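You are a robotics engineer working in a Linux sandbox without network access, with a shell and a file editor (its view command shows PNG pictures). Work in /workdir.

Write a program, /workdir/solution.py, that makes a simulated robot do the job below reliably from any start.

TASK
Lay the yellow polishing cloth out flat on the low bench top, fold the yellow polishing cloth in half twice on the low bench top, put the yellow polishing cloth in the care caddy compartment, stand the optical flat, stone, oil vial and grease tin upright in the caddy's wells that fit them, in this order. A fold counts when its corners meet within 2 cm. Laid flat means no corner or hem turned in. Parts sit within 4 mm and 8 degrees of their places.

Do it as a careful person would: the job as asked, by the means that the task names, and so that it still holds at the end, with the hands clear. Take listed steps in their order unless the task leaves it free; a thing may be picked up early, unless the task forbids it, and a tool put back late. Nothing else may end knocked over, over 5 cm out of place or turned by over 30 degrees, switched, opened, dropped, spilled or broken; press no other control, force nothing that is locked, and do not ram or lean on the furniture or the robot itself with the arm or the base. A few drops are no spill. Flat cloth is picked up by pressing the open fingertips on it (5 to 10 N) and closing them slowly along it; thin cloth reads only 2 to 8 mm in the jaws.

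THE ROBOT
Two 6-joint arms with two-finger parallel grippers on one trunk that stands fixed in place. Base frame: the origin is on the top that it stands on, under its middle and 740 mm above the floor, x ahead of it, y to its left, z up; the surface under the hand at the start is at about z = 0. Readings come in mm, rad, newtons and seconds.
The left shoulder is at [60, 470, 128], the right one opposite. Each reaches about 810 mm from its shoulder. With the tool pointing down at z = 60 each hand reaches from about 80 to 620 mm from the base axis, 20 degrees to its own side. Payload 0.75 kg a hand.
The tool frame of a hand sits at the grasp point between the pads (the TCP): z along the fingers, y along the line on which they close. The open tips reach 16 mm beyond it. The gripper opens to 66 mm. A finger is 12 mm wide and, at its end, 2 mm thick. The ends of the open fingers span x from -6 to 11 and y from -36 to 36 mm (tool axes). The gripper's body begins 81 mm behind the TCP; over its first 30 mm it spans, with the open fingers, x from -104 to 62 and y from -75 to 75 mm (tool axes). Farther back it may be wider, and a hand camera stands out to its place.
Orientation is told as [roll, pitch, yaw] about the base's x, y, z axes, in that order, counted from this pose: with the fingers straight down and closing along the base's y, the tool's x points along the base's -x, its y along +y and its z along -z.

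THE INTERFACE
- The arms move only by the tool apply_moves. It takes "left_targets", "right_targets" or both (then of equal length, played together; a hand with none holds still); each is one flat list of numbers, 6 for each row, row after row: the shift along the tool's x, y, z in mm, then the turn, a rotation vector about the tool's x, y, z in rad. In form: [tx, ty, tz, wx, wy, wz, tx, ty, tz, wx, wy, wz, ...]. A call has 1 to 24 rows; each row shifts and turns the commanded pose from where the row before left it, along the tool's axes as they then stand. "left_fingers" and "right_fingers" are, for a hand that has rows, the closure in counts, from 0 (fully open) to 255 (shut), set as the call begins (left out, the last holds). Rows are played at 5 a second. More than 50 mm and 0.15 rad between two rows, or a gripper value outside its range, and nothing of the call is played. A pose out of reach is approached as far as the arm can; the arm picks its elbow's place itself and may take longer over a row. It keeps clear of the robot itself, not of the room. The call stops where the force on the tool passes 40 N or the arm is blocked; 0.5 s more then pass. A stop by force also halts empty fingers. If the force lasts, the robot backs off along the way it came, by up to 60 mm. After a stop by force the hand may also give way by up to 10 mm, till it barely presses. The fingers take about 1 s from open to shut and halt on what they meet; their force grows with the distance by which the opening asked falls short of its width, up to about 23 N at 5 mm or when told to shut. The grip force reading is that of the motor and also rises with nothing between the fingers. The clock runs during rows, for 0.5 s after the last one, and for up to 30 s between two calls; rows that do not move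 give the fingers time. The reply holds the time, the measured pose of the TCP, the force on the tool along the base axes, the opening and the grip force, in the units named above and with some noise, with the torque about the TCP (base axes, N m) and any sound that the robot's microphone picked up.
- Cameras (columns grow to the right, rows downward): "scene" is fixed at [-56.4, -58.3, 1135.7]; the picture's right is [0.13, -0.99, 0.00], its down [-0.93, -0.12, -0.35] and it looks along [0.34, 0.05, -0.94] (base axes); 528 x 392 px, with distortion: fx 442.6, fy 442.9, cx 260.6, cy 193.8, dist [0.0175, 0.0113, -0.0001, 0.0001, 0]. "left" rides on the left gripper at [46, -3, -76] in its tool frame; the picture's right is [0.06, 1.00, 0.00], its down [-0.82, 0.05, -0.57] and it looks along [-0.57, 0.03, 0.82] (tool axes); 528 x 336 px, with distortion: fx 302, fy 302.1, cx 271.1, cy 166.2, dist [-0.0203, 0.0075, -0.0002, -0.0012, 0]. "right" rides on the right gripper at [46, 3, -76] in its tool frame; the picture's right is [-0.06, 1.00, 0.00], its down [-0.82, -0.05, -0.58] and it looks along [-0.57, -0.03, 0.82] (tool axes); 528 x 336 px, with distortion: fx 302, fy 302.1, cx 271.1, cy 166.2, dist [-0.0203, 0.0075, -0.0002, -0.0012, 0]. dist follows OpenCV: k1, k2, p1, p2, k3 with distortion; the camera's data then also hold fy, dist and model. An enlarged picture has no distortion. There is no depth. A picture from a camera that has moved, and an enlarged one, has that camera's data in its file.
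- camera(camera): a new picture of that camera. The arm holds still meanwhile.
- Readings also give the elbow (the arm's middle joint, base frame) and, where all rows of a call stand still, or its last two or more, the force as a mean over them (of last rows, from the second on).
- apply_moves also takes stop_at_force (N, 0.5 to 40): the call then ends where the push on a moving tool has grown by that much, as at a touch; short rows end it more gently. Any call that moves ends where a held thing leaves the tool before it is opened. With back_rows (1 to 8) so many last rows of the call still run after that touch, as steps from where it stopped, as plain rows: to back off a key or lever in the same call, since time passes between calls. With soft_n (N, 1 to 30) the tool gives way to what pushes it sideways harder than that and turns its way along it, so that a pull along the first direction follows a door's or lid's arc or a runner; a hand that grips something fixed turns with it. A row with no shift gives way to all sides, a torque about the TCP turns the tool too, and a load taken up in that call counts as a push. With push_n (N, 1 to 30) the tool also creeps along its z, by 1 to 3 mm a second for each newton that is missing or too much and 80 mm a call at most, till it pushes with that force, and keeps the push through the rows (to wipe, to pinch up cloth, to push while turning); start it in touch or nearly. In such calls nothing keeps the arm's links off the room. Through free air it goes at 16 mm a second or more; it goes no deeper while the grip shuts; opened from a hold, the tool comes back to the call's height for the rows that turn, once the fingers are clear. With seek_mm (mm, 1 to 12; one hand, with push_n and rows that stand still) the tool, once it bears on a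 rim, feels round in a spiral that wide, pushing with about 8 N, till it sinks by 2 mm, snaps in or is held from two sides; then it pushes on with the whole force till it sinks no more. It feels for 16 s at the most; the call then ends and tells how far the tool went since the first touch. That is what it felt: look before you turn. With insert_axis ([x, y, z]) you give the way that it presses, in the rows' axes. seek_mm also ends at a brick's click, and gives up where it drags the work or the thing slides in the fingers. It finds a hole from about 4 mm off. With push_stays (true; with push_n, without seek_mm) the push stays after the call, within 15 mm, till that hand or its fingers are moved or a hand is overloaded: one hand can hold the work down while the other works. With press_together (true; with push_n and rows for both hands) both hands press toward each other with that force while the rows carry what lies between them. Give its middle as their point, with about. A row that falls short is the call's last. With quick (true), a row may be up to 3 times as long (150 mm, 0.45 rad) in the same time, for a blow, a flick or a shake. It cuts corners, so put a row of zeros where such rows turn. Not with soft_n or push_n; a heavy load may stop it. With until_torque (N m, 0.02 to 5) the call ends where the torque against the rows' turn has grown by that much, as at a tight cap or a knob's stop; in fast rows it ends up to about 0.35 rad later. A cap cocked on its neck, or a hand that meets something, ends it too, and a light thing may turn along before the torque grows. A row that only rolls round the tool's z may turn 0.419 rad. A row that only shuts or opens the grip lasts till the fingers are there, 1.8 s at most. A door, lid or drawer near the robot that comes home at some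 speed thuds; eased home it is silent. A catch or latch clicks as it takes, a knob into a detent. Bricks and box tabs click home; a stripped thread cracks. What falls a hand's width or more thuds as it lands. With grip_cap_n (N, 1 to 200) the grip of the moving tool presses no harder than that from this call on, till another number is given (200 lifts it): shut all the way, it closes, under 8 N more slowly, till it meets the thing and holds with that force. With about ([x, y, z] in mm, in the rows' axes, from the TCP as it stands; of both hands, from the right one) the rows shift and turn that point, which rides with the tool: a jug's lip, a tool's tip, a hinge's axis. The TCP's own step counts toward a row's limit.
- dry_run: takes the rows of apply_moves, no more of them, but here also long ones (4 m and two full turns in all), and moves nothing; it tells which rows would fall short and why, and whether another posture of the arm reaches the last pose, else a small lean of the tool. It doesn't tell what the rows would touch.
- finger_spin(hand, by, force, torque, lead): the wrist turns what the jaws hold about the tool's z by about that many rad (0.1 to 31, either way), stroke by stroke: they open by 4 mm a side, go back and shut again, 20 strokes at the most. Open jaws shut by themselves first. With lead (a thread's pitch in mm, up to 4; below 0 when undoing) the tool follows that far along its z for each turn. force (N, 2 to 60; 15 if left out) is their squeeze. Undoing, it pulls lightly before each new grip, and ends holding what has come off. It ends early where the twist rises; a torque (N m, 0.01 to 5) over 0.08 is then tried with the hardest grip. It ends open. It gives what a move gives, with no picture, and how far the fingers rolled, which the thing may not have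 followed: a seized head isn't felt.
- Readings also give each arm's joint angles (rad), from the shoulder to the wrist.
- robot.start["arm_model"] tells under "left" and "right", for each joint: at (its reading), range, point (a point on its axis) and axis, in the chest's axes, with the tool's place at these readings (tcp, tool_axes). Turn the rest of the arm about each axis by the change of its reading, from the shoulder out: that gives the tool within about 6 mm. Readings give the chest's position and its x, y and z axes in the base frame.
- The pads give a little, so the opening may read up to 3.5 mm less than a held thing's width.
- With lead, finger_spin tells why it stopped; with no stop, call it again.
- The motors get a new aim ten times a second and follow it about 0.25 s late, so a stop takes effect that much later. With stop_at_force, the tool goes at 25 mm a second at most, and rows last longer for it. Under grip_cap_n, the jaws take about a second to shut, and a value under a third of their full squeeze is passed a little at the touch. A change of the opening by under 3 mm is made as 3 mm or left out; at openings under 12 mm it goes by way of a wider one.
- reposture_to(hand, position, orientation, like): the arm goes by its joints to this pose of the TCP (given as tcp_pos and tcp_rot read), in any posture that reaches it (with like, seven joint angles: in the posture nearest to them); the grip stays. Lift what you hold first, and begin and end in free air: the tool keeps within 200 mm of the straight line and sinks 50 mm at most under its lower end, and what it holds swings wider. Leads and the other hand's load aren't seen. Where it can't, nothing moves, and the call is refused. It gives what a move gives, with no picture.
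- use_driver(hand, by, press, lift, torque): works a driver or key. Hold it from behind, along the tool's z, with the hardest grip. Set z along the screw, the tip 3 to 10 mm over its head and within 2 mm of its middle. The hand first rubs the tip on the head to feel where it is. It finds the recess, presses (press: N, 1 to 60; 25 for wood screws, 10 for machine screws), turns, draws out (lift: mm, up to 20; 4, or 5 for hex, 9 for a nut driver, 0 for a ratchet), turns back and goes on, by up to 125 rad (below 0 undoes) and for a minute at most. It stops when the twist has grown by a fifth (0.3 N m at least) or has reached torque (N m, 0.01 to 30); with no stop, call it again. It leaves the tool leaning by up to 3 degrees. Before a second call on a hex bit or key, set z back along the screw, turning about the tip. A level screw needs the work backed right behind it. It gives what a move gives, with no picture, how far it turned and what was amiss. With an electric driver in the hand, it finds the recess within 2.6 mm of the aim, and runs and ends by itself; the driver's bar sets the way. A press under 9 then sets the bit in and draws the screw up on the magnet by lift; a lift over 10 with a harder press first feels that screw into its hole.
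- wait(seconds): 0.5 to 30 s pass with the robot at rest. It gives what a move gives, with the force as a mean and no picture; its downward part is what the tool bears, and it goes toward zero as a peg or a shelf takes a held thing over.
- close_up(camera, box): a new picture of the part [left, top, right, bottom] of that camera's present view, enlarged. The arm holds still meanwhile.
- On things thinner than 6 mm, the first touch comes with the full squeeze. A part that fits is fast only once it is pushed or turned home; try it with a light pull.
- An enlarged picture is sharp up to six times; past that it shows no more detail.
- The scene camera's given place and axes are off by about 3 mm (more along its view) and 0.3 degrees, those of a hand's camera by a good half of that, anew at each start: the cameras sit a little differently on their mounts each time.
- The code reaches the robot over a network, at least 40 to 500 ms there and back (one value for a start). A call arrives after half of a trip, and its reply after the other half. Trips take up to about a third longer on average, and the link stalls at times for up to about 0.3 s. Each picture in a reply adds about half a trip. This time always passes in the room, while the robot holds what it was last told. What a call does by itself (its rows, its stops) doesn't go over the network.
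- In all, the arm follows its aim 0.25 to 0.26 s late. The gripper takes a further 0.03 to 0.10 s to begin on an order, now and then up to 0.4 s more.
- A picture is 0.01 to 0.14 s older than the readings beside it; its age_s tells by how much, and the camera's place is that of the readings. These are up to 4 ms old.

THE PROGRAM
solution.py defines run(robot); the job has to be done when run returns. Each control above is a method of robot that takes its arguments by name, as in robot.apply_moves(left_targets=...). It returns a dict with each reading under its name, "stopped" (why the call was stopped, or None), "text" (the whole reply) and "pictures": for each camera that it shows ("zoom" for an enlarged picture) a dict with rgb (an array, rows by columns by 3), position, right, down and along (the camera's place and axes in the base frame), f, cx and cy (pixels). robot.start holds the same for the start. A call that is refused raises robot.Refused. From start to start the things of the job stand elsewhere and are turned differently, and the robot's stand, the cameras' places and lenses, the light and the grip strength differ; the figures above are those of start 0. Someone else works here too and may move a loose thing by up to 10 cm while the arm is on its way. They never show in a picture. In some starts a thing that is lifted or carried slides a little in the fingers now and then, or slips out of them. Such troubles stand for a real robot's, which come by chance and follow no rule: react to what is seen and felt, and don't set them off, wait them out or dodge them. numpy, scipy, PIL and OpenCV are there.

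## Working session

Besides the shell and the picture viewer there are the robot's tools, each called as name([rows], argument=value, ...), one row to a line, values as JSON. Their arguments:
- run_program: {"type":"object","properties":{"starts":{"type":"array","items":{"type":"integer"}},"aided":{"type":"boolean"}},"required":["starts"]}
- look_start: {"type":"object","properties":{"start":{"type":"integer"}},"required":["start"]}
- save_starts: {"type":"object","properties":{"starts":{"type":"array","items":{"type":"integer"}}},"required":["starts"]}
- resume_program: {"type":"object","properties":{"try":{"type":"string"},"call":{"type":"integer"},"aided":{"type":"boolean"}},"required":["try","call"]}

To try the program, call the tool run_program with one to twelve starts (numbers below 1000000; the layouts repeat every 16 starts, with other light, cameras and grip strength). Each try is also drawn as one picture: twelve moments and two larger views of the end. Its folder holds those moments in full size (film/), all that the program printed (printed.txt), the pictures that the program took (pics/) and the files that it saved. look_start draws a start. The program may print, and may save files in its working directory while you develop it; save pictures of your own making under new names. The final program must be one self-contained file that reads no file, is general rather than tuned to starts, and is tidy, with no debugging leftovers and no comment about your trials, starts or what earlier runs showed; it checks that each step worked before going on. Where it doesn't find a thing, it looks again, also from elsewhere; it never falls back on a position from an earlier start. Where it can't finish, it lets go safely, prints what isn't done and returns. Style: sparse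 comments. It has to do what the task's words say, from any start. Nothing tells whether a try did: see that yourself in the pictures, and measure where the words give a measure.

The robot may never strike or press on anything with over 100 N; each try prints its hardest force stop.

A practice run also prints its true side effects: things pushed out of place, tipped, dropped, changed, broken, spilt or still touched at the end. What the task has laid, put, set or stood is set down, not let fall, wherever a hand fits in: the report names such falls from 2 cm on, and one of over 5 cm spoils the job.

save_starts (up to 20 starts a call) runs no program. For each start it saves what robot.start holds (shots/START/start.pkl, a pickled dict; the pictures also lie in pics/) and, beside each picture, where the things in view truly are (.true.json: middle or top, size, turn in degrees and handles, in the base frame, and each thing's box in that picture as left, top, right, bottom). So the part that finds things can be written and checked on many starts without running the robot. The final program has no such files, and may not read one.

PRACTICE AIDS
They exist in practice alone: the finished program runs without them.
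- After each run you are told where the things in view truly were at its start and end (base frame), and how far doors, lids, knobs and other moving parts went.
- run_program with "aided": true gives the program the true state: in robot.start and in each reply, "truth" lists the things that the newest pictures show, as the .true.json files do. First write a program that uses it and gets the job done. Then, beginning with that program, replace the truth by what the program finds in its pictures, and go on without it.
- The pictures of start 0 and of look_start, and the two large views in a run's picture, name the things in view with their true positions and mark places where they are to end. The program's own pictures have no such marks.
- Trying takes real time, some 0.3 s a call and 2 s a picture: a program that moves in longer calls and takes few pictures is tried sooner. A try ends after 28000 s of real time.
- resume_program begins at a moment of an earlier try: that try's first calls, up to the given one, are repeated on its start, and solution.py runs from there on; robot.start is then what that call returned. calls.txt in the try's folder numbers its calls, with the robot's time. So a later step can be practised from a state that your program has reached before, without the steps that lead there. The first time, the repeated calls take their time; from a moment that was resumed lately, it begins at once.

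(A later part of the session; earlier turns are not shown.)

```bash
cd /workdir && cat src/30_job.py exp/dbg.py
```

```text
# ---------------------------------------------------------------- the bench and the caddy

MAP = Grid((-80, -800), (720, 640), 2.0)
BODY = np.array([[x, y, z] for x in np.linspace(-104, 62, 7) for y in np.linspace(-75, 75, 7) for z in (-81, -111)])

SURVEY = {"left": [(400, 170, -0.2, (0, 0)), (260, 60, -1.6, (0.1, -0.3)), (200, 120, -0.4, (-0.2, 0.1)),
                   (420, 150, -2.2, (0, 0)), (330, 230, -1.0, (0, 0)), (300, 40, 0.5, (0, -0.2))],
          "right": [(190, -110, 1.6, (0, 0)), (270, 50, 0.3, (0.1, 0.4)), (290, -30, 2.2, (0.3, 0.1)),
                    (400, -90, 1.2, (0, 0)), (300, -380, -0.4, (0, 0)), (330, 0, 1.0, (0.2, 0.3))]}


def hand_points(T, opening):
    """Points on the fingers and the gripper's body."""
    depth = np.array([0, 8, 16, 28, 45, 70.0])
    fingers = [[x + 0.12 * d * np.sign(x), s * (opening / 2 + t * (2 + 0.42 * d)), FINGER_END[2] - d]
               for d in depth for x in (-6, 11) for s in (-1, 1) for t in (0, 1)]
    return apply(T, fingers), apply(T, BODY)


def clearance(heights, T, opening, most=20.0):
    """About how far the fingers and the gripper's body stay from the things on a height map."""
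    P = np.vstack(hand_points(T, opening))
    for gap in np.arange(0.0, most, 3.0):
        cells = MAP.to_cell(P[:, None, :2] + circle((0, 0), gap, 8)).round().astype(int)
        tops = heights[cells[..., 1].clip(0, MAP.shape[0] - 1), cells[..., 0].clip(0, MAP.shape[1] - 1)]
        if ((tops > 0) & (tops + gap > P[:, 2:])).any():
            return gap - 1.5
    return most


def hands_apart(A, B):
    """The gap between the bodies of two grippers."""
    gaps = []
    for D in (inv(A) @ B, inv(B) @ A):
        P = apply(D, BODY)
        gaps.append(np.linalg.norm(P - np.clip(P, (-104, -75, -200), (62, 75, -81)), axis=1).min())
    return min(gaps)


def ease(arm, poses):
    """How comfortably the arm takes all these poses; below 0 it may not."""
    margin = min(arm.margin(T) for T in poses)
    return min(margin, 0.05 + 0.2 * margin, 0.11)


class Bench:
    def __init__(self, rig):
        self.rig = rig
        self.caddy, self.board, self.parts = None, None, {}

    def overview(self):
        self.rig.park()
        self.rig.scene = self.rig.picture("scene")
        return self.rig.scene

    def calibrate(self):
        """Maps the bench's grain, and learns from it how each arm's readings err."""
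        rig = self.rig
        rig.white = self.overview().white
        rig.speckles = Speckles(rig.tiles((60, -470), (620, 540)), Grid((0, -560), (680, 600)))
        for hand in HANDS:
            sighted, fixes = False, 0
            for x, y, yaw, lean in SURVEY[hand]:
                rig.travel({hand: pose(vec(x, y, 130), pointing_down(yaw, lean))}, fingers={hand: FULL_OPEN})
                sighted = sighted or rig.sight_fingers(hand)
                fixes += rig.look(hand).fixed
                log(hand, sighted, fixes, rig.mount_error[hand])
                if fixes >= 3 and sighted:
                    break
            if not fixes:
                raise Failed("the %s hand's camera finds no bearings on the bench" % hand)
            rig.park(hand)

    def find_caddy(self):
        rig = self.rig
        guess = guess_caddy(self.overview())
        if guess is not None:
            T, share = fit_caddy([rig.zoom(apply(guess, level(rectangle((0, 0), CADDY_HALF + 15), CADDY_TOP)))], guess)
            log("caddy", T[:2, 3], math.degrees(yaw_of(T)), share)
            if share > 0.35:
                self.caddy = T
                return T
        raise Failed("the caddy is not to be seen")

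    def heights(self, without=None):
        """A map of how high things stand on the bench."""
        things = [(circle((0, 0), 55), 900.0)]
        for arm in self.rig.arm.values():
            things += [(circle(arm.shoulder[:2], 122), 20.0), (circle(arm.shoulder[:2], 80), 190.0)]
        for T, half, top in ((self.board, BOARD_HALF[:2], 2 * BOARD_HALF[2]), (self.caddy, CADDY_HALF, CADDY_TOP)):
            if T is not None:
                things.append((apply(T, level(rectangle((0, 0), half))), top))
        for name, T in self.parts.items():
            if name != without:
                P = apply(T, hull_of(name))
                things.append((cv2.convexHull(P[:, :2].astype(np.float32))[:, 0], P[:, 2].max()))
        return np.max([MAP.fill(polygon) * np.float32(top) for polygon, top in things], axis=0)

    def room(self, without=None):
        """A map of how far each place is from things, and from the end of the work area."""
        P = MAP.points()
        free = (self.heights(without) == 0) & (P[..., 0] < 590) & (P[..., 1] < 530)
        return cv2.distanceTransform(free.astype(np.uint8), cv2.DIST_L2, 5) * MAP.cell

    def spot(self, name, views):
        """Roughly places a part from the one picture that shows it best."""
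        P = BENCH.points()
        allowed = (P[..., 0] < 680) & (P[..., 1] < 600) & (np.linalg.norm(P, axis=2) > 70)
        for arm in self.rig.arm.values():
            allowed &= np.linalg.norm(P - arm.shoulder[:2], axis=2) > 120
        for spot, view in spots_of(name, views, allowed):
            T, quality = fit_part(name, [view], spot)
            log("  spot", name, T[:3, 3], round(quality, 2))
            if quality > 0.55:
                self.parts[name] = T
                return spot, view
        return None

    def survey(self):
        """Finds the board and the parts about it."""
        guess = guess_board(self.overview())
        mid = vec(260, 340) if guess is None else guess[:2, 3]
        views = self.rig.tiles(mid - (160, 220), mid + (160, 200))
        self.board = None if guess is None else fit_board(views, guess)[0]
        for name in PARTS:
            self.spot(name, views)

    def hitches(self):
        """Stretches of wall that the fingers can grip, as (middle, outward bearing, thickness) in the caddy's frame."""
        wall = CADDY_HALF[0] - TRAY_HALF
        for s in np.arange(-84.0, 85.0, 12.0):
            yield vec(s, wall / 2 - CADDY_HALF[1]), -math.pi / 2, wall
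            for side in (-1, 1):
                yield vec(side * (CADDY_HALF[0] - wall / 2), TRAY_MID[1] + s), math.pi / 2 * (1 - side), wall
        for mid, size in WELLS.values():
            rim = mid[1] + np.max(size)
            yield vec(mid[0], (rim + CADDY_HALF[1]) / 2), math.pi / 2, CADDY_HALF[1] - rim

    def plan_tow(self, start, goal):
        way, best = unit(goal[:2, 3] - start[:2, 3]), (-np.inf,)
        for mid, outward, wall in self.hitches():
            pull = unit(start[:2, :2] @ mid) @ way
            if abs(pull) < 0.9:
                continue
            for hand, side, lean in ((h, s, k) for h in HANDS for s in (-1, 1) for k in np.arange(-0.6, 0.61, 0.15)):
                grip = tip_pose(at(mid, CADDY_TOP - 10), leaning(outward + side * math.pi / 2, lean))
                poses = [start @ grip, shifted(start @ grip, 50 * UP), goal @ grip, shifted(goal @ grip, 50 * UP)]
                comfort = ease(self.rig.arm[hand], poses)
                score = 5 * comfort - math.acos(abs(pull)) + 0.3 * (pull > 0) - 0.2 * abs(lean)
                if comfort > 0 and score > best[0]:
                    best = (score, hand, grip, wall)
        return best[1:]

    def slide_caddy(self, goal, within=12.0):
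        rig = self.rig
        for _ in range(5):
            start = self.caddy
            if norm(goal[:2, 3] - start[:2, 3]) < within:
                return
            for share in (1.0, 0.75, 0.5, 0.25):
                end = between(start, goal, share)
                plan = self.plan_tow(start, end)
                if plan:
                    break
            else:
                break
            hand, grip, wall = plan
            opening = wall + 16
            rig.travel({hand: shifted(start @ grip, 55 * UP)}, fingers={hand: FULL_OPEN})
            view = rig.look(hand)
            seen, share = fit_caddy([view], start, (5, 3, 2))
            log("tow", hand, grip[:3, 3], seen[:2, 3] - start[:2, 3], share)
            if share > 0.3 and norm(seen[:2, 3] - start[:2, 3]) < 8:
                T = start @ grip
                rig.lower({hand: T}, (30, 17, 0), fingers={hand: opening})
                rig.grip({hand: 0}, 3)
                log("  grip", rig.width(hand), wall, rig.where(hand)[:3, 3] - T[:3, 3])
                if abs(rig.width(hand) - wall) < 5:
                    stop = rig.follow({hand: [end @ grip]}, 16)
                    log("  towed", stop, rig.where(hand)[:3, 3] - (end @ grip)[:3, 3], rig.force(hand), rig.width(hand))
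                    rig.follow({hand: [end @ grip]}, 16)
                rig.grip({hand: opening}, 3)
                rig.follow({hand: [shifted(rig.where(hand), 50 * UP)]}, 20)
            self.find_caddy()
        if norm(goal[:2, 3] - self.caddy[:2, 3]) > 3 * within:
            raise Failed("the caddy could not be slid")
import pickle, time
np.set_printoptions(precision=1, suppress=True, linewidth=200)
_log = open('log.txt', 'a')
def log(*a):
    print(*a, file=_log, flush=True)
def truth(rig):
    return {t['name'].split()[-1]: t for t in rig.state.get('truth', [])}
def dump(name, obj):
    pickle.dump(obj, open(name + '.pkl', 'wb'))
def save(name, view):
    cv2.imwrite(name + '.png', (view.rgb if hasattr(view, 'rgb') else view)[..., ::-1])
def corners(rig):
    return np.array(truth(rig)['cloth']['own_corners'])
def calibrate(rig):
    rig.park()
    views = rig.tiles((60, -470), (620, 540))
    rig.speckles = Speckles(views, Grid((0, -560), (680, 600)))
    log('tiles', len(views)); dump('tiles', ([v.__dict__ for v in views], rig.scene.__dict__, truth(rig)))
    for h, sg in (('left', 1), ('right', -1)):
        for p, yaw, lean in (((400, 170, 120), -0.2, (0, 0)), ((260, 60, 90), -1.6, (0.1, -0.3)), ((200, 120, 120), -0.4, (-.2, .1))) if h == 'left' else (((180, -100, 110), 1.6, (0, 0)), ((260, 60, 100), 0.3, (0.1, 0.4)), ((230, -20, 90), 2.2, (0.3, 0.1))):
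            T = pose(vec(*p), pointing_down(yaw, lean))
            rig.travel({h: T})
            before = rig.where(h)
            v = rig.look(h)
            log(h, v.fixed, rig.where(h)[:3, 3] - before[:3, 3], round(rig.arm[h].uncertainty(T),1))
        rig.park(h)
    dump('cal', ((rig.speckles.map, rig.speckles.known), {h: (rig.arm[h].fit, rig.arm[h].doubt) for h in HANDS}, rig.scene.__dict__))
def restore(rig, run):
    (m, k), fits, scene = pickle.load(open('/workdir/runs/%s/cal.pkl' % run, 'rb'))
    rig.speckles = Speckles([], Grid((0, -560), (680, 600))); rig.speckles.map, rig.speckles.known = m, k
    for h in HANDS: rig.arm[h].fit, rig.arm[h].doubt = fits[h]
    rig.scene.__dict__.update(scene)
    if run.startswith('009'):
        for h,x in (('left',vec(1.0,2.0,0.4)),('right',vec(-0.3,-0.6,-0.6))):
            rig.mount_error[h]=x; rig.arm[h].fit[12:15]+=x/1.5
def box(c, a, b=None, zs=(0,)):
    b = a if b is None else b
    return np.array([[c[0] + i * a, c[1] + j * b, z] for i in (-1, 1) for j in (-1, 1) for z in zs])
def show(cloth, name):
    rig = cloth.rig; sh = cloth.outline
    g = Grid(sh.mid - 240, sh.mid + 240, 1.0)
    im = g.warp(cloth.view, cloth.view.rgb, 2)
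    for t in sh.tips():
        c = tuple(g.to_cell(t['at']).astype(int).tolist()); cv2.circle(im, c, 5, (255, 0, 0), 1)
    if truth(rig):
        C = corners(rig)
        for k, c in enumerate(C): cv2.drawMarker(im, tuple(g.to_cell(c).astype(int).tolist()), (0, 0, 255), cv2.MARKER_CROSS, 9, 2)
        log(name, C.astype(int).tolist(), 'sides', np.linalg.norm(C - np.roll(C, -1, 0), axis=1), truth(rig)['cloth']['lies_open'], 'top', truth(rig)['cloth']['top_z'])
    log(name, 'area', round(sh.area), 't', rig.state['time_s'], 'call', rig.calls)
    save(name, im[::-1, ::-1])
    dump(name, (cloth.view.__dict__, cloth.bench.white, truth(rig)))
_call = Rig.call
def _counted(self, name, **a):
    self.calls = getattr(self, 'calls', 0) + 1
    return _call(self, name, **a)
Rig.call = _counted
def true_left_limit(rig):
    T = truth(rig); b = T['board']
    ys = [apply(flat_pose(*b['centre'][:2], math.radians(b['yaw'])), level(rectangle((0, 0), vec(130, 40))))[:, 1].min()]
    ys += [T[n]['centre'][1] - 38 for n in ('flat', 'stone', 'vial', 'tin') if n in T]
    return min(170, min(ys) - 15)
_play = Rig.play
def _checked(self, paths, fingers=None, **o):
    s = _play(self, paths, fingers, **o)
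    for h, p in paths.items():
        if p[-1] is not None and not s and norm(p[-1][:3, 3] - self.where(h)[:3, 3]) > 30:
            log('SHORT', h, p[-1][:3, 3], self.where(h)[:3, 3], 'call', self.calls, [l for l in self.state['text'].split('\n') if not l.startswith(('left', 'right', 'chest', 'time', 'truth'))][:3])
    return s
Rig.play = _checked
def variant():
    L=eval(open('/workdir/exp/var.txt').read())
    if isinstance(L,dict): return L
    k=int(open('/workdir/exp/count.txt').read()); open('/workdir/exp/count.txt','w').write(str(k+1))
    V={**L[0],**L[k%len(L)]}; log(V); return V
def rect(cloth,name):
    sh=cloth.look(); show(cloth,name)
    r=cv2.minAreaRect(sh.points.astype(np.float32)); log('rect',np.r_[r[0],r[1],r[2]]); return r
def st(rig,name):
    rig.picture('scene'); log('  ',name,corners(rig).astype(int).tolist(),[rig.width(h) for h in HANDS],[tip_of(rig.where(h)) for h in HANDS])

def dump_cal(rig):
    dump('cal', ((rig.speckles.map.astype(np.float16), rig.speckles.known), {h: (rig.arm[h].fit, rig.arm[h].doubt) for h in HANDS}, rig.scene.__dict__, rig.mount_error))
def restore(rig, run):
    c = pickle.load(open('/workdir/runs/%s/cal.pkl' % run, 'rb')); (m, k), fits, scene = c[:3]
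    rig.speckles = Speckles([], Grid((0, -560), (680, 600))); rig.speckles.map, rig.speckles.known = m.astype(np.float32), k
    for h in HANDS: rig.arm[h].fit, rig.arm[h].doubt = fits[h]
    rig.scene.__dict__.update(scene)
    if len(c) > 3: rig.mount_error = c[3]
    else:
        for h,x in (('left',vec(1.0,2.0,0.4)),('right',vec(-0.3,-0.6,-0.6))):
            rig.mount_error[h]=x; rig.arm[h].fit[12:15]+=x/1.5
```

```bash
cd /workdir && cat src/40_cloth.py
```

```text
# ---------------------------------------------------------------- the cloth

SIDE = 313.0
PINCH = 48.0
INSET = 14.0
FOLD_X = 234.0
# The second fold swings one end of the strip about its middle: bearing and rise in degrees, and slack.
ROLL = [(10, 6, 2), (25, 10, 5), (45, 13, 8), (67, 15, 8), (90, 18, 8), (105, 22, 7), (120, 27, 5), (135, 31, 3),
        (150, 32, 1), (163, 31, 0), (170, 22, 0), (176, 12, 0), (180, 0, 0)]


def sides_of(corners):
    return np.linalg.norm(corners - np.roll(corners, -1, 0), axis=1)


class Hold:
    """A place on a hem: u runs along the hem toward the other hold, v into the cloth."""

    def __init__(self, place, u, inside, skip=0.0):
        self.u, self.v = u, vec(-u[1], u[0]) * inside
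        self.place = place + skip * u

    def spot(self, slant):
        """Where to pinch a ridge that runs at this angle to the hem."""
        c, s, half = abs(math.cos(slant)), abs(math.sin(slant)), PINCH / 2
        return self.place + self.u * max(INSET, half * s + 6 * c + 3) + self.v * max(INSET, half * c + 6 * s + 2)


class Cloth:
    def __init__(self, bench):
        self.bench, self.rig = bench, bench.rig
        self.outline, self.random = None, np.random.default_rng(0)
        taken = (bench.heights() > 0) & (MAP.points()[..., 0] > 150) & (MAP.points()[..., 1] > 60)
        taken &= MAP.fill(apply(bench.caddy, level(rectangle((0, 0), CADDY_HALF + 5)))) == 0
        self.y = float(np.clip(MAP.points()[taken][:, 1].min(initial=300) - 195, -110, -45))

    def look(self, z=2.0):
        rough = Outline(self.bench.overview())
        if rough.area < 5000:
            raise Failed("the cloth is not to be seen")
        self.outline = Outline(self.rig.zoom(np.vstack([level(rough.points + d, h) for d in (-35, 35) for h in (0, 10)])), z)
        return self.outline

    def pinch(self, goals, opening=PINCH, push=7, heights=(20, 8)):
        rig = self.rig
        rig.travel({h: shifted(T, 50 * UP) for h, T in goals.items()}, 140, fingers={h: opening for h in goals})
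        rig.lower(goals, heights)
        rig.play({h: [None] * 7 for h in goals}, push_n=push)
        rig.grip({h: 0 for h in goals}, 6, push_n=push)
        log("  pinch", [(h, tip_of(rig.where(h)) - tip_of(T), rig.width(h)) for h, T in goals.items()])
        return self.holds(goals)

    def holds(self, hands):
        return all(self.rig.width(h) > 0.7 for h in hands)

    def let_go(self, hands, opening=36, away=(0, 0, 0)):
        rig = self.rig
        self.rig.grip({h: opening for h in hands}, 3)
        ways = {h: [stretch_to(rig.arm[h], tip_of(rig.where(h)) + z * UP + np.multiply(away, z / 70), rig.where(h)[:3, :3])
                    for z in (25, 70)] for h in hands}
        rig.follow(ways, 20)

    def put_down(self, hands):
        """Lowers whatever the hands hold where they are, and lets go."""
        rig = self.rig
        floor = self.bench.heights()
        goals = {}
        for h in hands:
            tip = tip_of(rig.where(h))
            z = ndimage.maximum_filter(floor, 41)[tuple(MAP.to_cell(tip)[::-1].astype(int))] + 20
            goals[h] = [stretch_to(rig.arm[h], at(tip, min(z, tip[2])), leaning(bearing(-rig.where(h)[:3, 0]), 0))]
        rig.follow(goals, 25)
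        self.let_go(hands)

    # ------------------------------------------------------------ one hand

    def trail_plan(self, hand, T):
        """Fingertip poses that lift the cloth clear, and draw it out on the bench with its tail in the middle."""
        arm, room, best = self.rig.arm[hand], self.bench.room(), (-np.inf, None)
        start, twist = tip_of(T), wrap(bearing(-T[:3, 0]) - bearing(tip_of(T) - arm.shoulder))

        def held(p, twist=0.0):
            return stretch_to(arm, p, pointing_down(bearing(p - arm.shoulder) + twist))

        for x, dy, a in itertools.product(range(240, 481, 40), range(-120, 121, 40), np.radians(range(0, 360, 15))):
            tail, way = vec(x, self.y + dy, 0), heading(a)
            line = tail + np.outer((0, 130, 260, 380), way)
            clear = np.min(MAP.sample(room, line) - (50, 110, 90, 40))
            score = min(clear, 0) / 20 - norm(tail + 90 * way - (350, self.y + 25, 0)) / 60 + self.random.random()
            if score > best[0]:
                drag = [at(tail - 25 * way, 440), at(tail + 50 * way, 360), at(tail + 330 * way, 70), at(line[-1], 14)]
                if ease(arm, [held(p) for p in drag]) > 0:
                    best = (score, drag)
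        if best[1] is None:
            return None
        top = at(start + unit(at(arm.shoulder - start, 0)) * max(0.0, norm((start - arm.shoulder)[:2]) - 560), 500)
        stations = [at(start, 40), at(start, 200), top, at((top + best[1][0]) / 2, 500), *best[1]]
        twists = [twist, twist * 0.6] + [0.0] * 6
        return [held(a + (b - a) * s, u + (v - u) * s) for a, b, u, v in zip(stations, stations[1:], twists, twists[1:])
                for s in (0.0, 0.25, 0.5, 0.75)] + [held(stations[-1])]

    def trail(self, tips):
        """Hangs the cloth from its likeliest corner, so that another one comes out."""
        shape, heights, options = self.outline, self.bench.heights(), []
        for tip in tips:
            spot = shape.hold_near(tip["at"], tip["inward"], PINCH)
            worth = 3 * tip["own"] - tip["angle"] + self.random.random()
            for hand, off, flip, lean in itertools.product(HANDS, (-0.6, 0, 0.6), (0, math.pi), np.arange(-0.6, 0.61, 0.2)):
                arm, T = self.rig.arm[hand], tip_pose(at(spot, 0), leaning(bearing(tip["inward"]) + off + flip, lean))
                comfort = ease(arm, [T, shifted(T, 50 * UP)])
                if comfort > 0 and clearance(heights, T, PINCH) > 8:
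                    options.append((worth + 4 * comfort - 0.5 * abs(lean) - 0.4 * abs(off) - 0.15 * abs(arm.inverse(T)[0][5]),
                                    hand, T))
        for _, hand, T in sorted(options, key=lambda option: -option[0])[:12]:
            way = self.trail_plan(hand, T)
            if way:
                log(" single", hand, tip_of(T), "tail", tip_of(way[16]), "head", tip_of(way[-1]))
                if self.pinch({hand: T}) and not self.rig.follow({hand: way}, 30):
                    return self.let_go([hand])
                return self.put_down([hand])
        raise Failed("the cloth is out of reach")

    # ------------------------------------------------------------ two hands

    def hauls(self, grips, stations, slants=None):
        """Poses of both hands through stations (x, y, z, bearing from right to left, gap), from where they pinch."""
        tips = [tip_of(grips[h]) for h in HANDS]
        first = vec(*(tips[0] + tips[1])[:2] / 2, 30, bearing(tips[0] - tips[1]), norm(tips[0] - tips[1]))
        stations = [first + (0, 0, 60, 0, 0)] + [vec(*s) for s in stations]
        marks = [(first, 0.0)] + [(a + (b - a) * s, min(1.0, max(0.0, k - 1 + s)))
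                                  for k, (a, b) in enumerate(zip([first] + stations, stations)) for s in (0.25, 0.5, 0.75, 1.0)]
        ways = {}
        for hand, side in zip(HANDS, (0.5, -0.5)):
            T, slant = grips[hand], (slants or {}).get(hand, 0.0)
            yaw, lean = bearing(-T[:3, 0]), math.asin(T[2, 0] * -1)
            ways[hand] = [stretch_to(self.rig.arm[hand], m[:3] + side * m[4] * heading(m[3]),
                                     leaning(yaw + m[3] - first[3] + slant * s, lean * (1 - s))) for m, s in marks]
        return ways

    def spread_plan(self, holds, span):
        """Pinches at two holds, and the way on which the cloth is lifted, stretched and drawn out on the bench."""
        heights, best = self.bench.heights(), (-np.inf,)
        for pair in (holds, holds[::-1]):
            line = bearing(pair[0].place - pair[1].place)
            swing = wrap(math.pi / 2 - line)
            if abs(swing) > 2.0:
                continue
            options = []
            for hand, hold in zip(HANDS, pair):
                arm, found = self.rig.arm[hand], []
                for slant, flip, lean in itertools.product(np.radians((0, 30, -30, 60, -60, 90)), (0, math.pi),
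                                                           np.arange(-0.7, 0.71, 0.175)):
                    T = tip_pose(at(hold.spot(slant), 0), leaning(bearing(hold.u) + slant + flip, lean))
                    comfort = ease(arm, [T, shifted(T, 50 * UP)])
                    if comfort > 0 and clearance(heights, T, PINCH) > 8:
                        found.append((4 * comfort - 0.6 * abs(lean) - 0.7 * abs(slant) - 0.08 * abs(arm.inverse(T)[0][5]),
                                      T, (hold.spot(slant) - hold.place) @ hold.u))
                options.append(sorted(found, key=lambda option: -option[0])[:14])
            pairs = sorted(itertools.product(*options), key=lambda p: -p[0][0] - p[1][0])
            for left, right in [p for p in pairs if hands_apart(p[0][1], p[1][1]) > 14][:30]:
                score = left[0] + right[0] - 0.15 * abs(swing)
                if score <= best[0]:
                    break
                grips = {"left": left[1], "right": right[1]}
                now = tip_of(left[1]) - tip_of(right[1])
                end = bearing(now) + wrap(math.pi / 2 - bearing(now))
                slants = {h: wrap(bearing(now * s) - bearing(hold.u)) for h, hold, s in zip(HANDS, pair, (-1, 1))}
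                gap = max(span - left[2] - right[2], norm(now) - 10)
                way = -np.sign(np.cross(at(pair[0].u, 0), at(pair[0].v, 0))[2])
                x, y = 345 - 140 * way, self.y
                ways = self.hauls(grips, [(x + 60 * way, y, 230, end, norm(now)), (x, y, 345, end, gap),
                                          (x - 20 * way, y, 290, end, gap), (x + 230 * way, y, 60, end, gap),
                                          (x + 285 * way, y, 22, end, gap), (x + 277 * way, y, 4, end, gap)], slants)
                if (all(ease(self.rig.arm[h], ways[h]) > 0 for h in HANDS)
                        and min(map(hands_apart, *ways.values())) > 10):
                    best = (score, grips, ways, way)
        return best[1:]

    def spread(self, grips, ways, way):
        rig, self.way = self.rig, way
        if not self.pinch(grips) or rig.follow({h: w[:-4] for h, w in ways.items()}, 25):
            return self.put_down(HANDS)
        log("  laid", [rig.width(h) for h in HANDS])
        rig.follow({h: w[-1:] for h, w in ways.items()}, 8)
        rig.play({h: [None] * 4 for h in HANDS}, push_n=6)
        rig.grip({h: 58 for h in HANDS}, 6, push_n=6)
        self.let_go(HANDS, 58)

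    def spreads(self, tips):
        """Pairs of holds on one hem, with the hem's length between them, the most promising first."""
        def hold(tip, way):
            hem = tip["hems"][way]
            return Hold(tip["at"], unit(hem[:70][-1] - hem[0]), way)

        options = []
        for a, way in itertools.product(tips, (1, -1)):
            hem, start = a["hems"][way], hold(a, way)
            length, back = norm(hem[-1] - hem[0]), unit(hem[-70:][0] - hem[-1])
            if length > 150:
                ends = [b for b in tips if norm(b["at"] - hem[-1]) < 25 and norm(b["at"] - a["at"]) > SIDE - 25]
                end = Hold(ends[0]["at"], back, -way) if ends else Hold(hem[-1], back, -way, 8.0)
                worth = length / 100 + 2 * a["own"] + sum(0.5 + 2 * b["own"] for b in ends[:1])
                options.append((worth, [start, end], SIDE if ends else norm(end.place - start.place)))
            for b in tips:
                gap = b["at"] - a["at"]
                if way > 0 and min(a["own"], b["own"]) > 0.35 and 110 < norm(gap) < SIDE + 12:
                    end = hold(b, -1)
                    facing = min(start.u @ unit(gap), -end.u @ unit(gap))
                    if facing > 0.2:
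                        options.append((norm(gap) / 200 + facing + 2 * (a["own"] + b["own"]), [start, end], SIDE))
        options = [(worth + 0.4 * self.random.random(), *rest) for worth, *rest in options]
        return sorted((o for o in options if o[0] > 2.4), key=lambda option: -option[0])

    def step(self):
        tips = self.outline.tips()
        for worth, holds, span in self.spreads(tips)[:5]:
            plan = self.spread_plan(holds, span)
            log(" pair", round(worth, 1), holds[0].place, holds[1].place, round(span), bool(plan))
            if plan:
                return self.spread(*plan)
        self.trail(tips)

    def smooth(self, corners):
        """Strokes two corners outward with the shut fingertips, to draw out the pinches' ridges."""
        rig, far = self.rig, corners[np.argsort(corners[:, 0])]
        lead, rear = (far[:2], far[2:]) if self.way < 0 else (far[2:], far[:2])
        lead, out = lead[np.argsort(-lead[:, 1])], at(unit(lead.sum(0) - rear.sum(0)), 0)
        u = unit(at(lead[1] - lead[0], 0))
        goals = {h: stretch_to(rig.arm[h], at(p, 0) + 25 * s * u - 12 * out, leaning(bearing(u), 0))
                 for h, p, s in zip(HANDS, lead, (1, -1))}
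        goals["right"] = stretch_to(rig.arm["right"], tip_of(goals["right"]), leaning(bearing(-u), 0))
        rig.travel({h: shifted(T, 40 * UP) for h, T in goals.items()}, 130, fingers={h: 0 for h in HANDS})
        rig.lower(goals, (18, 7))
        rig.play({h: [None] * 5 for h in HANDS}, push_n=7)
        rig.follow({h: [shifted(rig.where(h), 40 * out)] for h in HANDS}, 8, push_n=7)
        self.let_go(HANDS, 0)

    # ------------------------------------------------------------ folding

    def fold(self, corners):
        rig, arm = self.rig, self.rig.arm["right"]
        order = corners[np.argsort(corners[:, 0])]
        near, far = (level(pair[np.argsort(-pair[:, 1])]) for pair in (order[:2], order[2:]))
        ends = (near + far) / 2 + 9 * unit((far - near).sum(0))
        u = unit(ends[1] - ends[0])
        grips = {h: tip_pose(p + s * INSET * u, leaning(bearing(-s * u), 0)) for h, p, s in zip(HANDS, ends, (1, -1))}
        gap, y = norm(ends[1] - ends[0]) - 2 * INSET, self.y
        ways = self.hauls(grips, [(ends[:, 0].mean(), y, 170, math.pi / 2, gap)]
                          + [(FOLD_X + x, y, z, math.pi / 2, gap) for x, z in ((175, 170), (175, 150), (50, 40), (0, 13))])
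        if not self.pinch(grips) or rig.follow(ways, 16) or not self.holds(HANDS):
            return self.put_down(HANDS)
        st(rig, "laid")
        self.let_go(["left"], away=(-12, 0, 0))
        rig.park("left")
        mid = vec(FOLD_X, y + 1, 12)
        radius, way = norm((tip_of(rig.where("right")) - mid)[:2]), []
        for a, rise, slack in ROLL:
            a, rise = math.radians(a) - math.pi / 2, math.radians(rise)
            tip = mid + (radius - slack) * (math.cos(rise) * heading(a) + math.sin(rise) * UP)
            way.append(stretch_to(arm, tip, leaning(a, 0)))
        if rig.follow({"right": way}, 15):
            return self.put_down(["right"])
        rig.follow({"right": way[-1:]}, 10)
        st(rig, "rolled")
        self.let_go(["right"], 26)

    def stow(self, corners):
        """Tows the folded cloth by its closed corner, low over the caddy's wall and into the compartment."""
        rig, arm, caddy = self.rig, self.rig.arm["right"], self.bench.caddy
        closed = min(self.outline.tips(), key=lambda t: t["at"].sum())["at"]
        d = unit(at(self.outline.mid - closed, 0))
        start, mid = at(closed, 0) + 17 * d, apply(caddy, level(TRAY_MID))
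        way = max((caddy[:3, :3] @ heading(a) for a in np.radians((45, 135, 225, 315))), key=lambda w: w @ unit(mid - start))
        yaw, twist = bearing(d), wrap(bearing(-way) - bearing(d))
        back, entry, end = start - 30 * d, mid - 190 * way, mid + 94 * way
        stations = [(at(start - 10 * d, 30), 0, -0.15), (at(back, 65), 0, -0.3)]
        stations += [(at(back + (entry - back) * s, 65), s, -0.3) for s in (0.25, 0.5, 0.75, 1.0)]
        stations += [(at(end - 60 * way, 65), 1, -0.3), (at(end - 20 * way, 25), 1, -0.15), (at(end, 8), 1, 0)]
        poses = [stretch_to(arm, p, leaning(yaw + twist * s, lean)) for p, s, lean in stations]
        if (not self.pinch({"right": tip_pose(start, leaning(yaw, 0))}, 56, 3, (26, 14, 6))
                or rig.follow({"right": poses[:2]}, 14) or rig.follow({"right": poses[2:7]}, 19)
                or rig.follow({"right": poses[7:]}, 12)):
            return self.put_down(["right"])
        self.let_go(["right"], 50)
```

```bash
cd /workdir && cat src/25_parts.py; cat dev/lib.py dev/fake.py; ls exp; cat build.py
```

```text
# ---------------------------------------------------------------- finding the parts

PARTS = ("flat", "stone", "vial", "tin")
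HALF = {"flat": vec(22, 22, 16), "stone": vec(9, 25, 17), "vial": vec(14, 14, 36), "tin": vec(18, 18, 18)}
BOARD_HALF = vec(130, 40, 9)
# Coloured bands: colour, radius, lower and upper end, and whether each end's face shows that colour.
BANDS = {"flat": [("dark", 21.4, -15.4, 15.4, True, True)], "stone": [("red", None, -17.0, 17.0, True, True)],
         "vial": [("blue", 13.8, -14.5, 9.8, False, False), ("yellow", 8.5, 20.8, 35.3, False, True)],
         "tin": [("green", 18.0, -2.0, 17.0, False, True)]}
SLIDE, SLIDE_AND_TILT = np.eye(6)[[0, 1, 5]], np.eye(6)


def tint(view, colour):
    """How much (0 to 1) each pixel has of this colour."""
    r, g, b = cv2.split(cv2.GaussianBlur((view.rgb / view.white).astype(np.float32), (0, 0), 0.6))
    value, lo, hi = {"red": (np.minimum(r - g, r - 2 * g + b) / (r + 0.05), 0.1, 0.36),
                     "green": ((g - np.maximum(r, b)) / (g + 0.05), 0.06, 0.33),
                     "blue": ((b - np.maximum(r, g)) / (b + 0.05), 0.12, 0.42),
                     "yellow": ((np.minimum(r, g) - b) / (r + 0.05), 0.18, 0.52),
                     "dark": (-np.log((r + g + b) / 3 + 0.02), 0.25, 2.0)}[colour]
    return np.clip((value - lo) / (hi - lo), 0, 1)


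def layers_of(name, views):
    """One picture for each view and band, bright where the band's colour is."""
    layers = []
    for view in views:
        for band in BANDS[name]:
            layer = copy.copy(view)
            layer.band, layer.tint, layer.rgb_seen = band, tint(view, band[0]), view.rgb
            layer.rgb = np.dstack([255 * layer.tint ** 2] * 3)
            layers.append(layer)
    return layers


def rim_of(name, band, eye):
    """Points, tangents and outward directions of a band's outline as seen from eye, in the part's frame."""
    _, radius, low, high, *faces = band
    pieces, marks = [], np.linspace(0.1, 0.9, 7)[:, None]
    if radius is None:
        half = HALF[name] - 0.4
        for k, (s, t) in ((k, st) for k in range(3) for st in ((1, 1), (1, -1), (-1, 1), (-1, -1))):
            run, a, b = np.roll(np.eye(3), -k, 0) * [[1], [s], [t]]
            if (eye @ a > half @ abs(a)) != (eye @ b > half @ abs(b)):
                pieces.append(((a + b + run * (2 * marks - 1)) * half, run, a + b))
    else:
        toward, spread = bearing(eye), math.acos(min(1.0, radius / max(norm(eye[:2]), 1e-6)))
        for s in (-1, 1) if spread > 0.3 else ():
            out = heading(toward + s * spread)
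            pieces.append((radius * out + UP * (low + (high - low) * marks), UP, out))
        for z, sign, coloured in zip((low, high), (-1, 1), faces):
            behind = coloured and sign * (eye[2] - z) > 0
            a = np.linspace(-0.93, 0.93, 14) * (math.pi - spread if behind else spread) + toward + math.pi * behind
            out = np.c_[np.cos(a), np.sin(a), 0 * a]
            pieces.append((radius * out + z * UP, np.cross(UP, out), out if behind else sign * UP))
    P, D, out = (np.vstack([np.broadcast_to(piece[k], piece[0].shape) for piece in pieces]) for k in range(3))
    return P, D * np.where((np.cross(D, out) * (eye - P)).sum(1) > 0, 1, -1)[:, None]


def contrasts(name, layers, T, shifts, reach):
    """How well (0 to 1) the part's outline follows its colour's edges, at this pose moved by each shift."""
    total, count = 0.0, 0
    for layer in layers:
        P, D = rim_of(name, layer.band, apply(inv(T), layer.eye))
        P, D = apply(T, P), D @ T[:3, :3].T
        uv = layer.project(P)
        keep = layer.shows(uv)
        if keep.any():
            n = (layer.project(P + D) - uv)[keep, ::-1] * [1, -1]
            n *= max(1.5, reach * layer.scale(T[:3, 3])) / np.linalg.norm(n, axis=1, keepdims=True).clip(1e-6)
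            moves = layer.project(T[:3, 3] + shifts) - layer.project(T[:3, 3])
            inner, outer = (cv2.remap(layer.tint, (uv[keep] + s * n + moves[:, None]).astype(np.float32), None,
                                      cv2.INTER_LINEAR, borderMode=cv2.BORDER_REPLICATE) for s in (-1, 1))
            total = total + np.clip((inner - outer) / (0.17 if name == "flat" else 0.6), -0.5, 1).sum(1)
            count += keep.sum()
    return np.zeros(len(shifts)) + total / max(count, 30)


def contrast(name, layers, T):
    return contrasts(name, layers, T, np.zeros((1, 3)), 1.2)[0]


def refine(name, layers, T, reaches, free):
    """Fits the part's pose; the rows of free are the shifts and turns that it may make."""
    def moved(x):
        x = x @ free
        return pose(T[:3, 3] + x[:3], turn(x[3:]) @ T[:3, :3])

    def edges(x, layer):
        M = moved(x)
        P, D = rim_of(name, layer.band, apply(inv(M), layer.eye))
        P = P @ M[:3, :3].T
        return P + M[:3, 3], D @ M[:3, :3].T, free[:, :3] + np.cross(free[:, 3:], P[:, None])

    return moved(fit_edges(layers, edges, np.zeros(len(free)), abs(free) @ [15, 15, 15, 0.5, 0.5, 0.5], reaches, darker=True)[0])


def blob_score(name, layers, P):
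    """How much the pictures show a patch of the part's colour and size, clear of its surround, at these points."""
    total, seen = 0.0, 0.0
    for layer in layers:
        size = {"dark": 20.0, "red": 19.0, "green": 16.0, "blue": 14.0, "yellow": 9.0}[layer.band[0]] * layer.scale(P.mean(0))
        image = layer.tint
        if name == "flat":
            glare = (layer.rgb_seen > np.minimum(1.1 * layer.white, 235)).all(2).astype(np.uint8)
            image = np.maximum(np.clip(1.75 * image - 0.2, 0, 1), cv2.dilate(cv2.morphologyEx(glare, cv2.MORPH_OPEN, disc(size / 5)), disc(size / 6)))
        image = cv2.GaussianBlur(image, (0, 0), 0.4 * size)
        uv = layer.project(P)
        samples = [ndimage.map_coordinates(image, (uv + d).T[::-1], order=1, mode="nearest")
                   for d in np.vstack([(0, 0), circle((0, 0), 2.1 * size, 10)])]
        ring = np.sort(samples[1:], axis=0)
        weight = layer.shows(uv) * (0.4 if layer.band[0] == "yellow" else 1.0)
        total, seen = total + weight * (samples[0] - (ring[-3] + ring.mean(0)) / 2), seen + weight
    return total / np.maximum(seen, 0.75 * np.max(seen) + 1e-6)


def hull_of(name):
    half = HALF[name]
    rim = rectangle((0, 0), half[:2]) if name == "stone" else circle((0, 0), half[0], 16)
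    return np.vstack([level(rim, -half[2]), level(rim, half[2])])


def height_of(name, R):
    """How far the part reaches below its middle when turned so."""
    if name == "stone":
        return abs(R[2]) @ HALF[name]
    return HALF[name][0] * norm(R[2, :2]) + HALF[name][2] * abs(R[2, 2])


def postures(name):
    """Ways in which the part may rest squarely, and ways in which it may lean."""
    def spun(tilts, count, full=math.pi):
        return [turn([0, 0, full * k / count]) @ turn(np.radians([*t, 0])) for t in tilts for k in range(count)]

    if name == "stone":
        return spun([(0, 0), (0, 90), (90, 0)], 18), spun([(0, 45), (0, -45), (40, 0), (-40, 0)], 6)
    if name == "flat":
        return spun([(0, 0)], 1) + spun([(0, 90)], 18), spun([(0, 30), (0, 60)], 10, 2 * math.pi)
    return (spun([(0, 0), (0, 180)], 1) + spun([(0, 90)], 36, 2 * math.pi),
            spun([(0, 35), (0, 65), (0, 120)], 10, 2 * math.pi))


def fit_part(name, views, near, floors=(0.0, 2 * BOARD_HALF[2])):
    """The pose of the part that the first view shows about at near, and how well it fits all the views."""
    layers, ray = layers_of(name, views), near - views[0].eye
    band = UP * sum(BANDS[name][0][2:4]) / 2
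    shifts = level(Grid((-18, -18), (19, 19), 1.5).points().reshape(-1, 2))
    resting, leaning_ways = postures(name)
    kinds = [([(R, floor + height_of(name, R)) for R in resting for floor in floors], SLIDE, 0.1)]
    if len(views) > 1:
        kinds.append(([(R, z) for R in leaning_ways for z in (22.0, 28.0, 34.0)], SLIDE_AND_TILT, 0.0))
    fits = []
    for ways, free, bonus in kinds:
        trials = []
        for R, z in ways:
            T = pose(near - R @ band + (z + (R @ band)[2] - near[2]) * ray / ray[2], R)
            scores = contrasts(name, layers, T, shifts, 2.0)
            trials.append((scores.max(), shifted(T, shifts[scores.argmax()])))
        for _, T in sorted(trials, key=lambda trial: -trial[0])[:5]:
            T = refine(name, layers, T, (2.5, 2, 1.5) if free is SLIDE else (5, 4, 3, 2, 1.5), free)
            fits.append((contrast(name, layers, T), bonus, T))
    quality, _, T = max(fits, key=lambda fit: fit[0] + fit[1])
    return T, quality


def glass_up(views, T):
    """Above 0 if the flat's glass is at its upper end, below 0 if at the other, 0 if no picture tells."""
    votes = 0.0
    for view, end in ((v, e) for v in views for e in (1, -1)):
        facing = unit(view.eye - apply(T, 15.5 * end * UP)) @ T[:3, 2] * end
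        rings = [view.project(apply(T, level(circle((0, 0), r, 24), 15.5 * end))) for r in (13.0, 19.6)]
        shown = view.shows(rings[0]) & view.shows(rings[1])
        if facing > 0.25 and shown.sum() >= 12:
            inner, rim = (ndimage.map_coordinates(view.rgb[..., 1] + 8.0, uv[shown].T[::-1], order=1) for uv in rings)
            votes += end * facing * np.clip(np.median(np.log(inner / rim)) - 0.055, -0.05, 0.1)
    return votes


def spots_of(name, views, allowed, count=4):
    """The likeliest places of the part among the allowed cells of the bench, each with the view that shows it best."""
    P = level(BENCH.points()[allowed], 25.0)
    score, best = np.zeros(BENCH.shape), np.zeros((len(views), len(P)))
    for k, view in enumerate(views):
        shown = ((P - view.eye) @ view.T[:3, 2] > 60) & view.shows(view.project(P))
        if shown.any():
            best[k, shown] = blob_score(name, layers_of(name, [view]), P[shown])
    score[allowed] = best.max(0)
    peaks = np.flatnonzero(((score == ndimage.maximum_filter(score, 11)) & (score > 0.03))[allowed])
    return [(P[i], views[best[:, i].argmax()]) for i in peaks[np.argsort(-score[allowed][peaks])][:count]]


def paint_board(grid, T):
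    inner, outer = (grid.fill(apply(T, level(rectangle((0, 0), BOARD_HALF[:2] + d)))) for d in (0, 24))
    return 2.0 * inner - outer


def guess_board(view):
    r, g, b = cv2.split(cv2.blur((view.rgb / view.white).astype(np.float32), (3, 3)))
    slate = ((b - r) / (g + 0.05) > 0.05) & (g > 0.42) & (g < 0.82)
    top = BENCH.warp(view, slate.astype(np.float32) - 0.3 * (g > 0.82), 2 * BOARD_HALF[2]).astype(np.float32)
    top *= BENCH.points()[..., 0] > 40
    score, T = best_match([(top, paint_board)], 165, np.radians(np.arange(0, 180, 4)))
    return T if score > 8000 else None


def fit_board(views, T, reaches=(10, 6, 3, 2)):
    P, N = along_outline(rectangle((0, 0), BOARD_HALF[:2]), 4.0, 10.0)

    def edges(x, view):
        M = flat_pose(*x)
        out = level(N) @ M[:3, :3].T
        Q = apply(M, level(P))
        Q[:, 2] = 2 * BOARD_HALF[2] * (((view.eye - Q) * out).sum(1) < 0)
        return Q, np.cross(UP, out), np.stack([Q * 0 + (1, 0, 0), Q * 0 + (0, 1, 0), np.cross(UP, Q - M[:3, 3])], 1)

    x, share = fit_edges(views, edges, [*T[:2, 3], yaw_of(T)], (10, 10, 0.1), reaches, darker=True)
    return flat_pose(*x), share
import glob,pickle,sys,os
src=''.join(open(p).read() for p in sorted(glob.glob('/workdir/src/*.py')))
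def log(*a): pass
exec(compile(src,'src','exec'))
np.set_printoptions(precision=2, suppress=True, linewidth=200)
def mkview(d):
    v=View.__new__(View); v.__dict__.update(d); return v
def sheet(ims,c,out='/workdir/dev/m.png',scale=1.0):
    ims=[cv2.resize(i,None,fx=scale,fy=scale,interpolation=cv2.INTER_AREA) if scale!=1 else i for i in ims]
    h=max(i.shape[0] for i in ims);w=max(i.shape[1] for i in ims)
    M=np.zeros((h*((len(ims)+c-1)//c),w*min(c,len(ims)),3),np.uint8)
    for k,i in enumerate(ims): M[k//c*h:k//c*h+i.shape[0],k%c*w:k%c*w+i.shape[1]]=i
    cv2.imwrite(out,M[...,::-1])
def text(im,s,at=(3,14),col=(255,0,0),size=0.45):
    cv2.putText(im,str(s),tuple(int(a) for a in at),cv2.FONT_HERSHEY_SIMPLEX,size,col,1,cv2.LINE_AA)
from lib import *
class Fake:
    def __init__(s,k=0):
        s.start=pickle.load(open(f'/workdir/shots/{k}/start.pkl','rb'))
def fake_rig(k=0):
    rig=Rig.__new__(Rig); rig.robot=Fake(k); rig.state=dict(rig.robot.start)
    chest=np.array(rig.state['chest position'],float)
    rig.arm={h:Arm(rig.state['arm_model'][h],chest) for h in HANDS}; rig.scene=View(rig.state['pictures']['scene']); rig.speckles=None
    rig.mount_error={h:np.zeros(3) for h in HANDS}
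    return rig
def put(rig,h,T):
    rig.state[h+'_tcp_pos']=T[:3,3].tolist(); rig.state[h+'_tcp_rot']=Rotation.from_matrix(T[:3,:3]@DOWN_AXES).as_euler('xyz').tolist()
if __name__=='__main__':
    rig=fake_rig(); h='right'; put(rig,h,pose(vec(230,-20,130),pointing_down(2.2,(0.3,0.1))))
    def play(paths,fingers=None,**o):
        for T in paths[h]:
            a=rig.arm[h]; print(T[:3,3],a.inverse(T)[0],round(a.margin(T),2),round(norm(T[:3,3]-a.hand*T[:3,2]-a.shoulder)))
        put(rig,h,T)
    rig.play=play; rig.park(h)
count.txt
dbg.py
e10.py
e11.py
e12.py
e13.py
e14.py
e15.py
e16.py
e17.py
e18.py
e19.py
e2.py
e20.py
e21.py
e22.py
e23.py
e24.py
e25.py
e26.py
e27.py
e28.py
e29.py
e3.py
e30.py
e31.py
e32.py
e33.py
e34.py
e35.py
e36.py
e37.py
e4.py
e5.py
e6.py
e7.py
e8.py
e9.py
var.txt
import sys,glob
parts=sorted(glob.glob('/workdir/src/*.py'))
s=''.join(open(p).read() for p in parts)
if len(sys.argv)>1:
    s+='\n\n'+open('/workdir/exp/dbg.py').read()+'\n\n'+open(sys.argv[1]).read()
open('/workdir/solution.py','w').write(s)
compile(s,'solution.py','exec')
```

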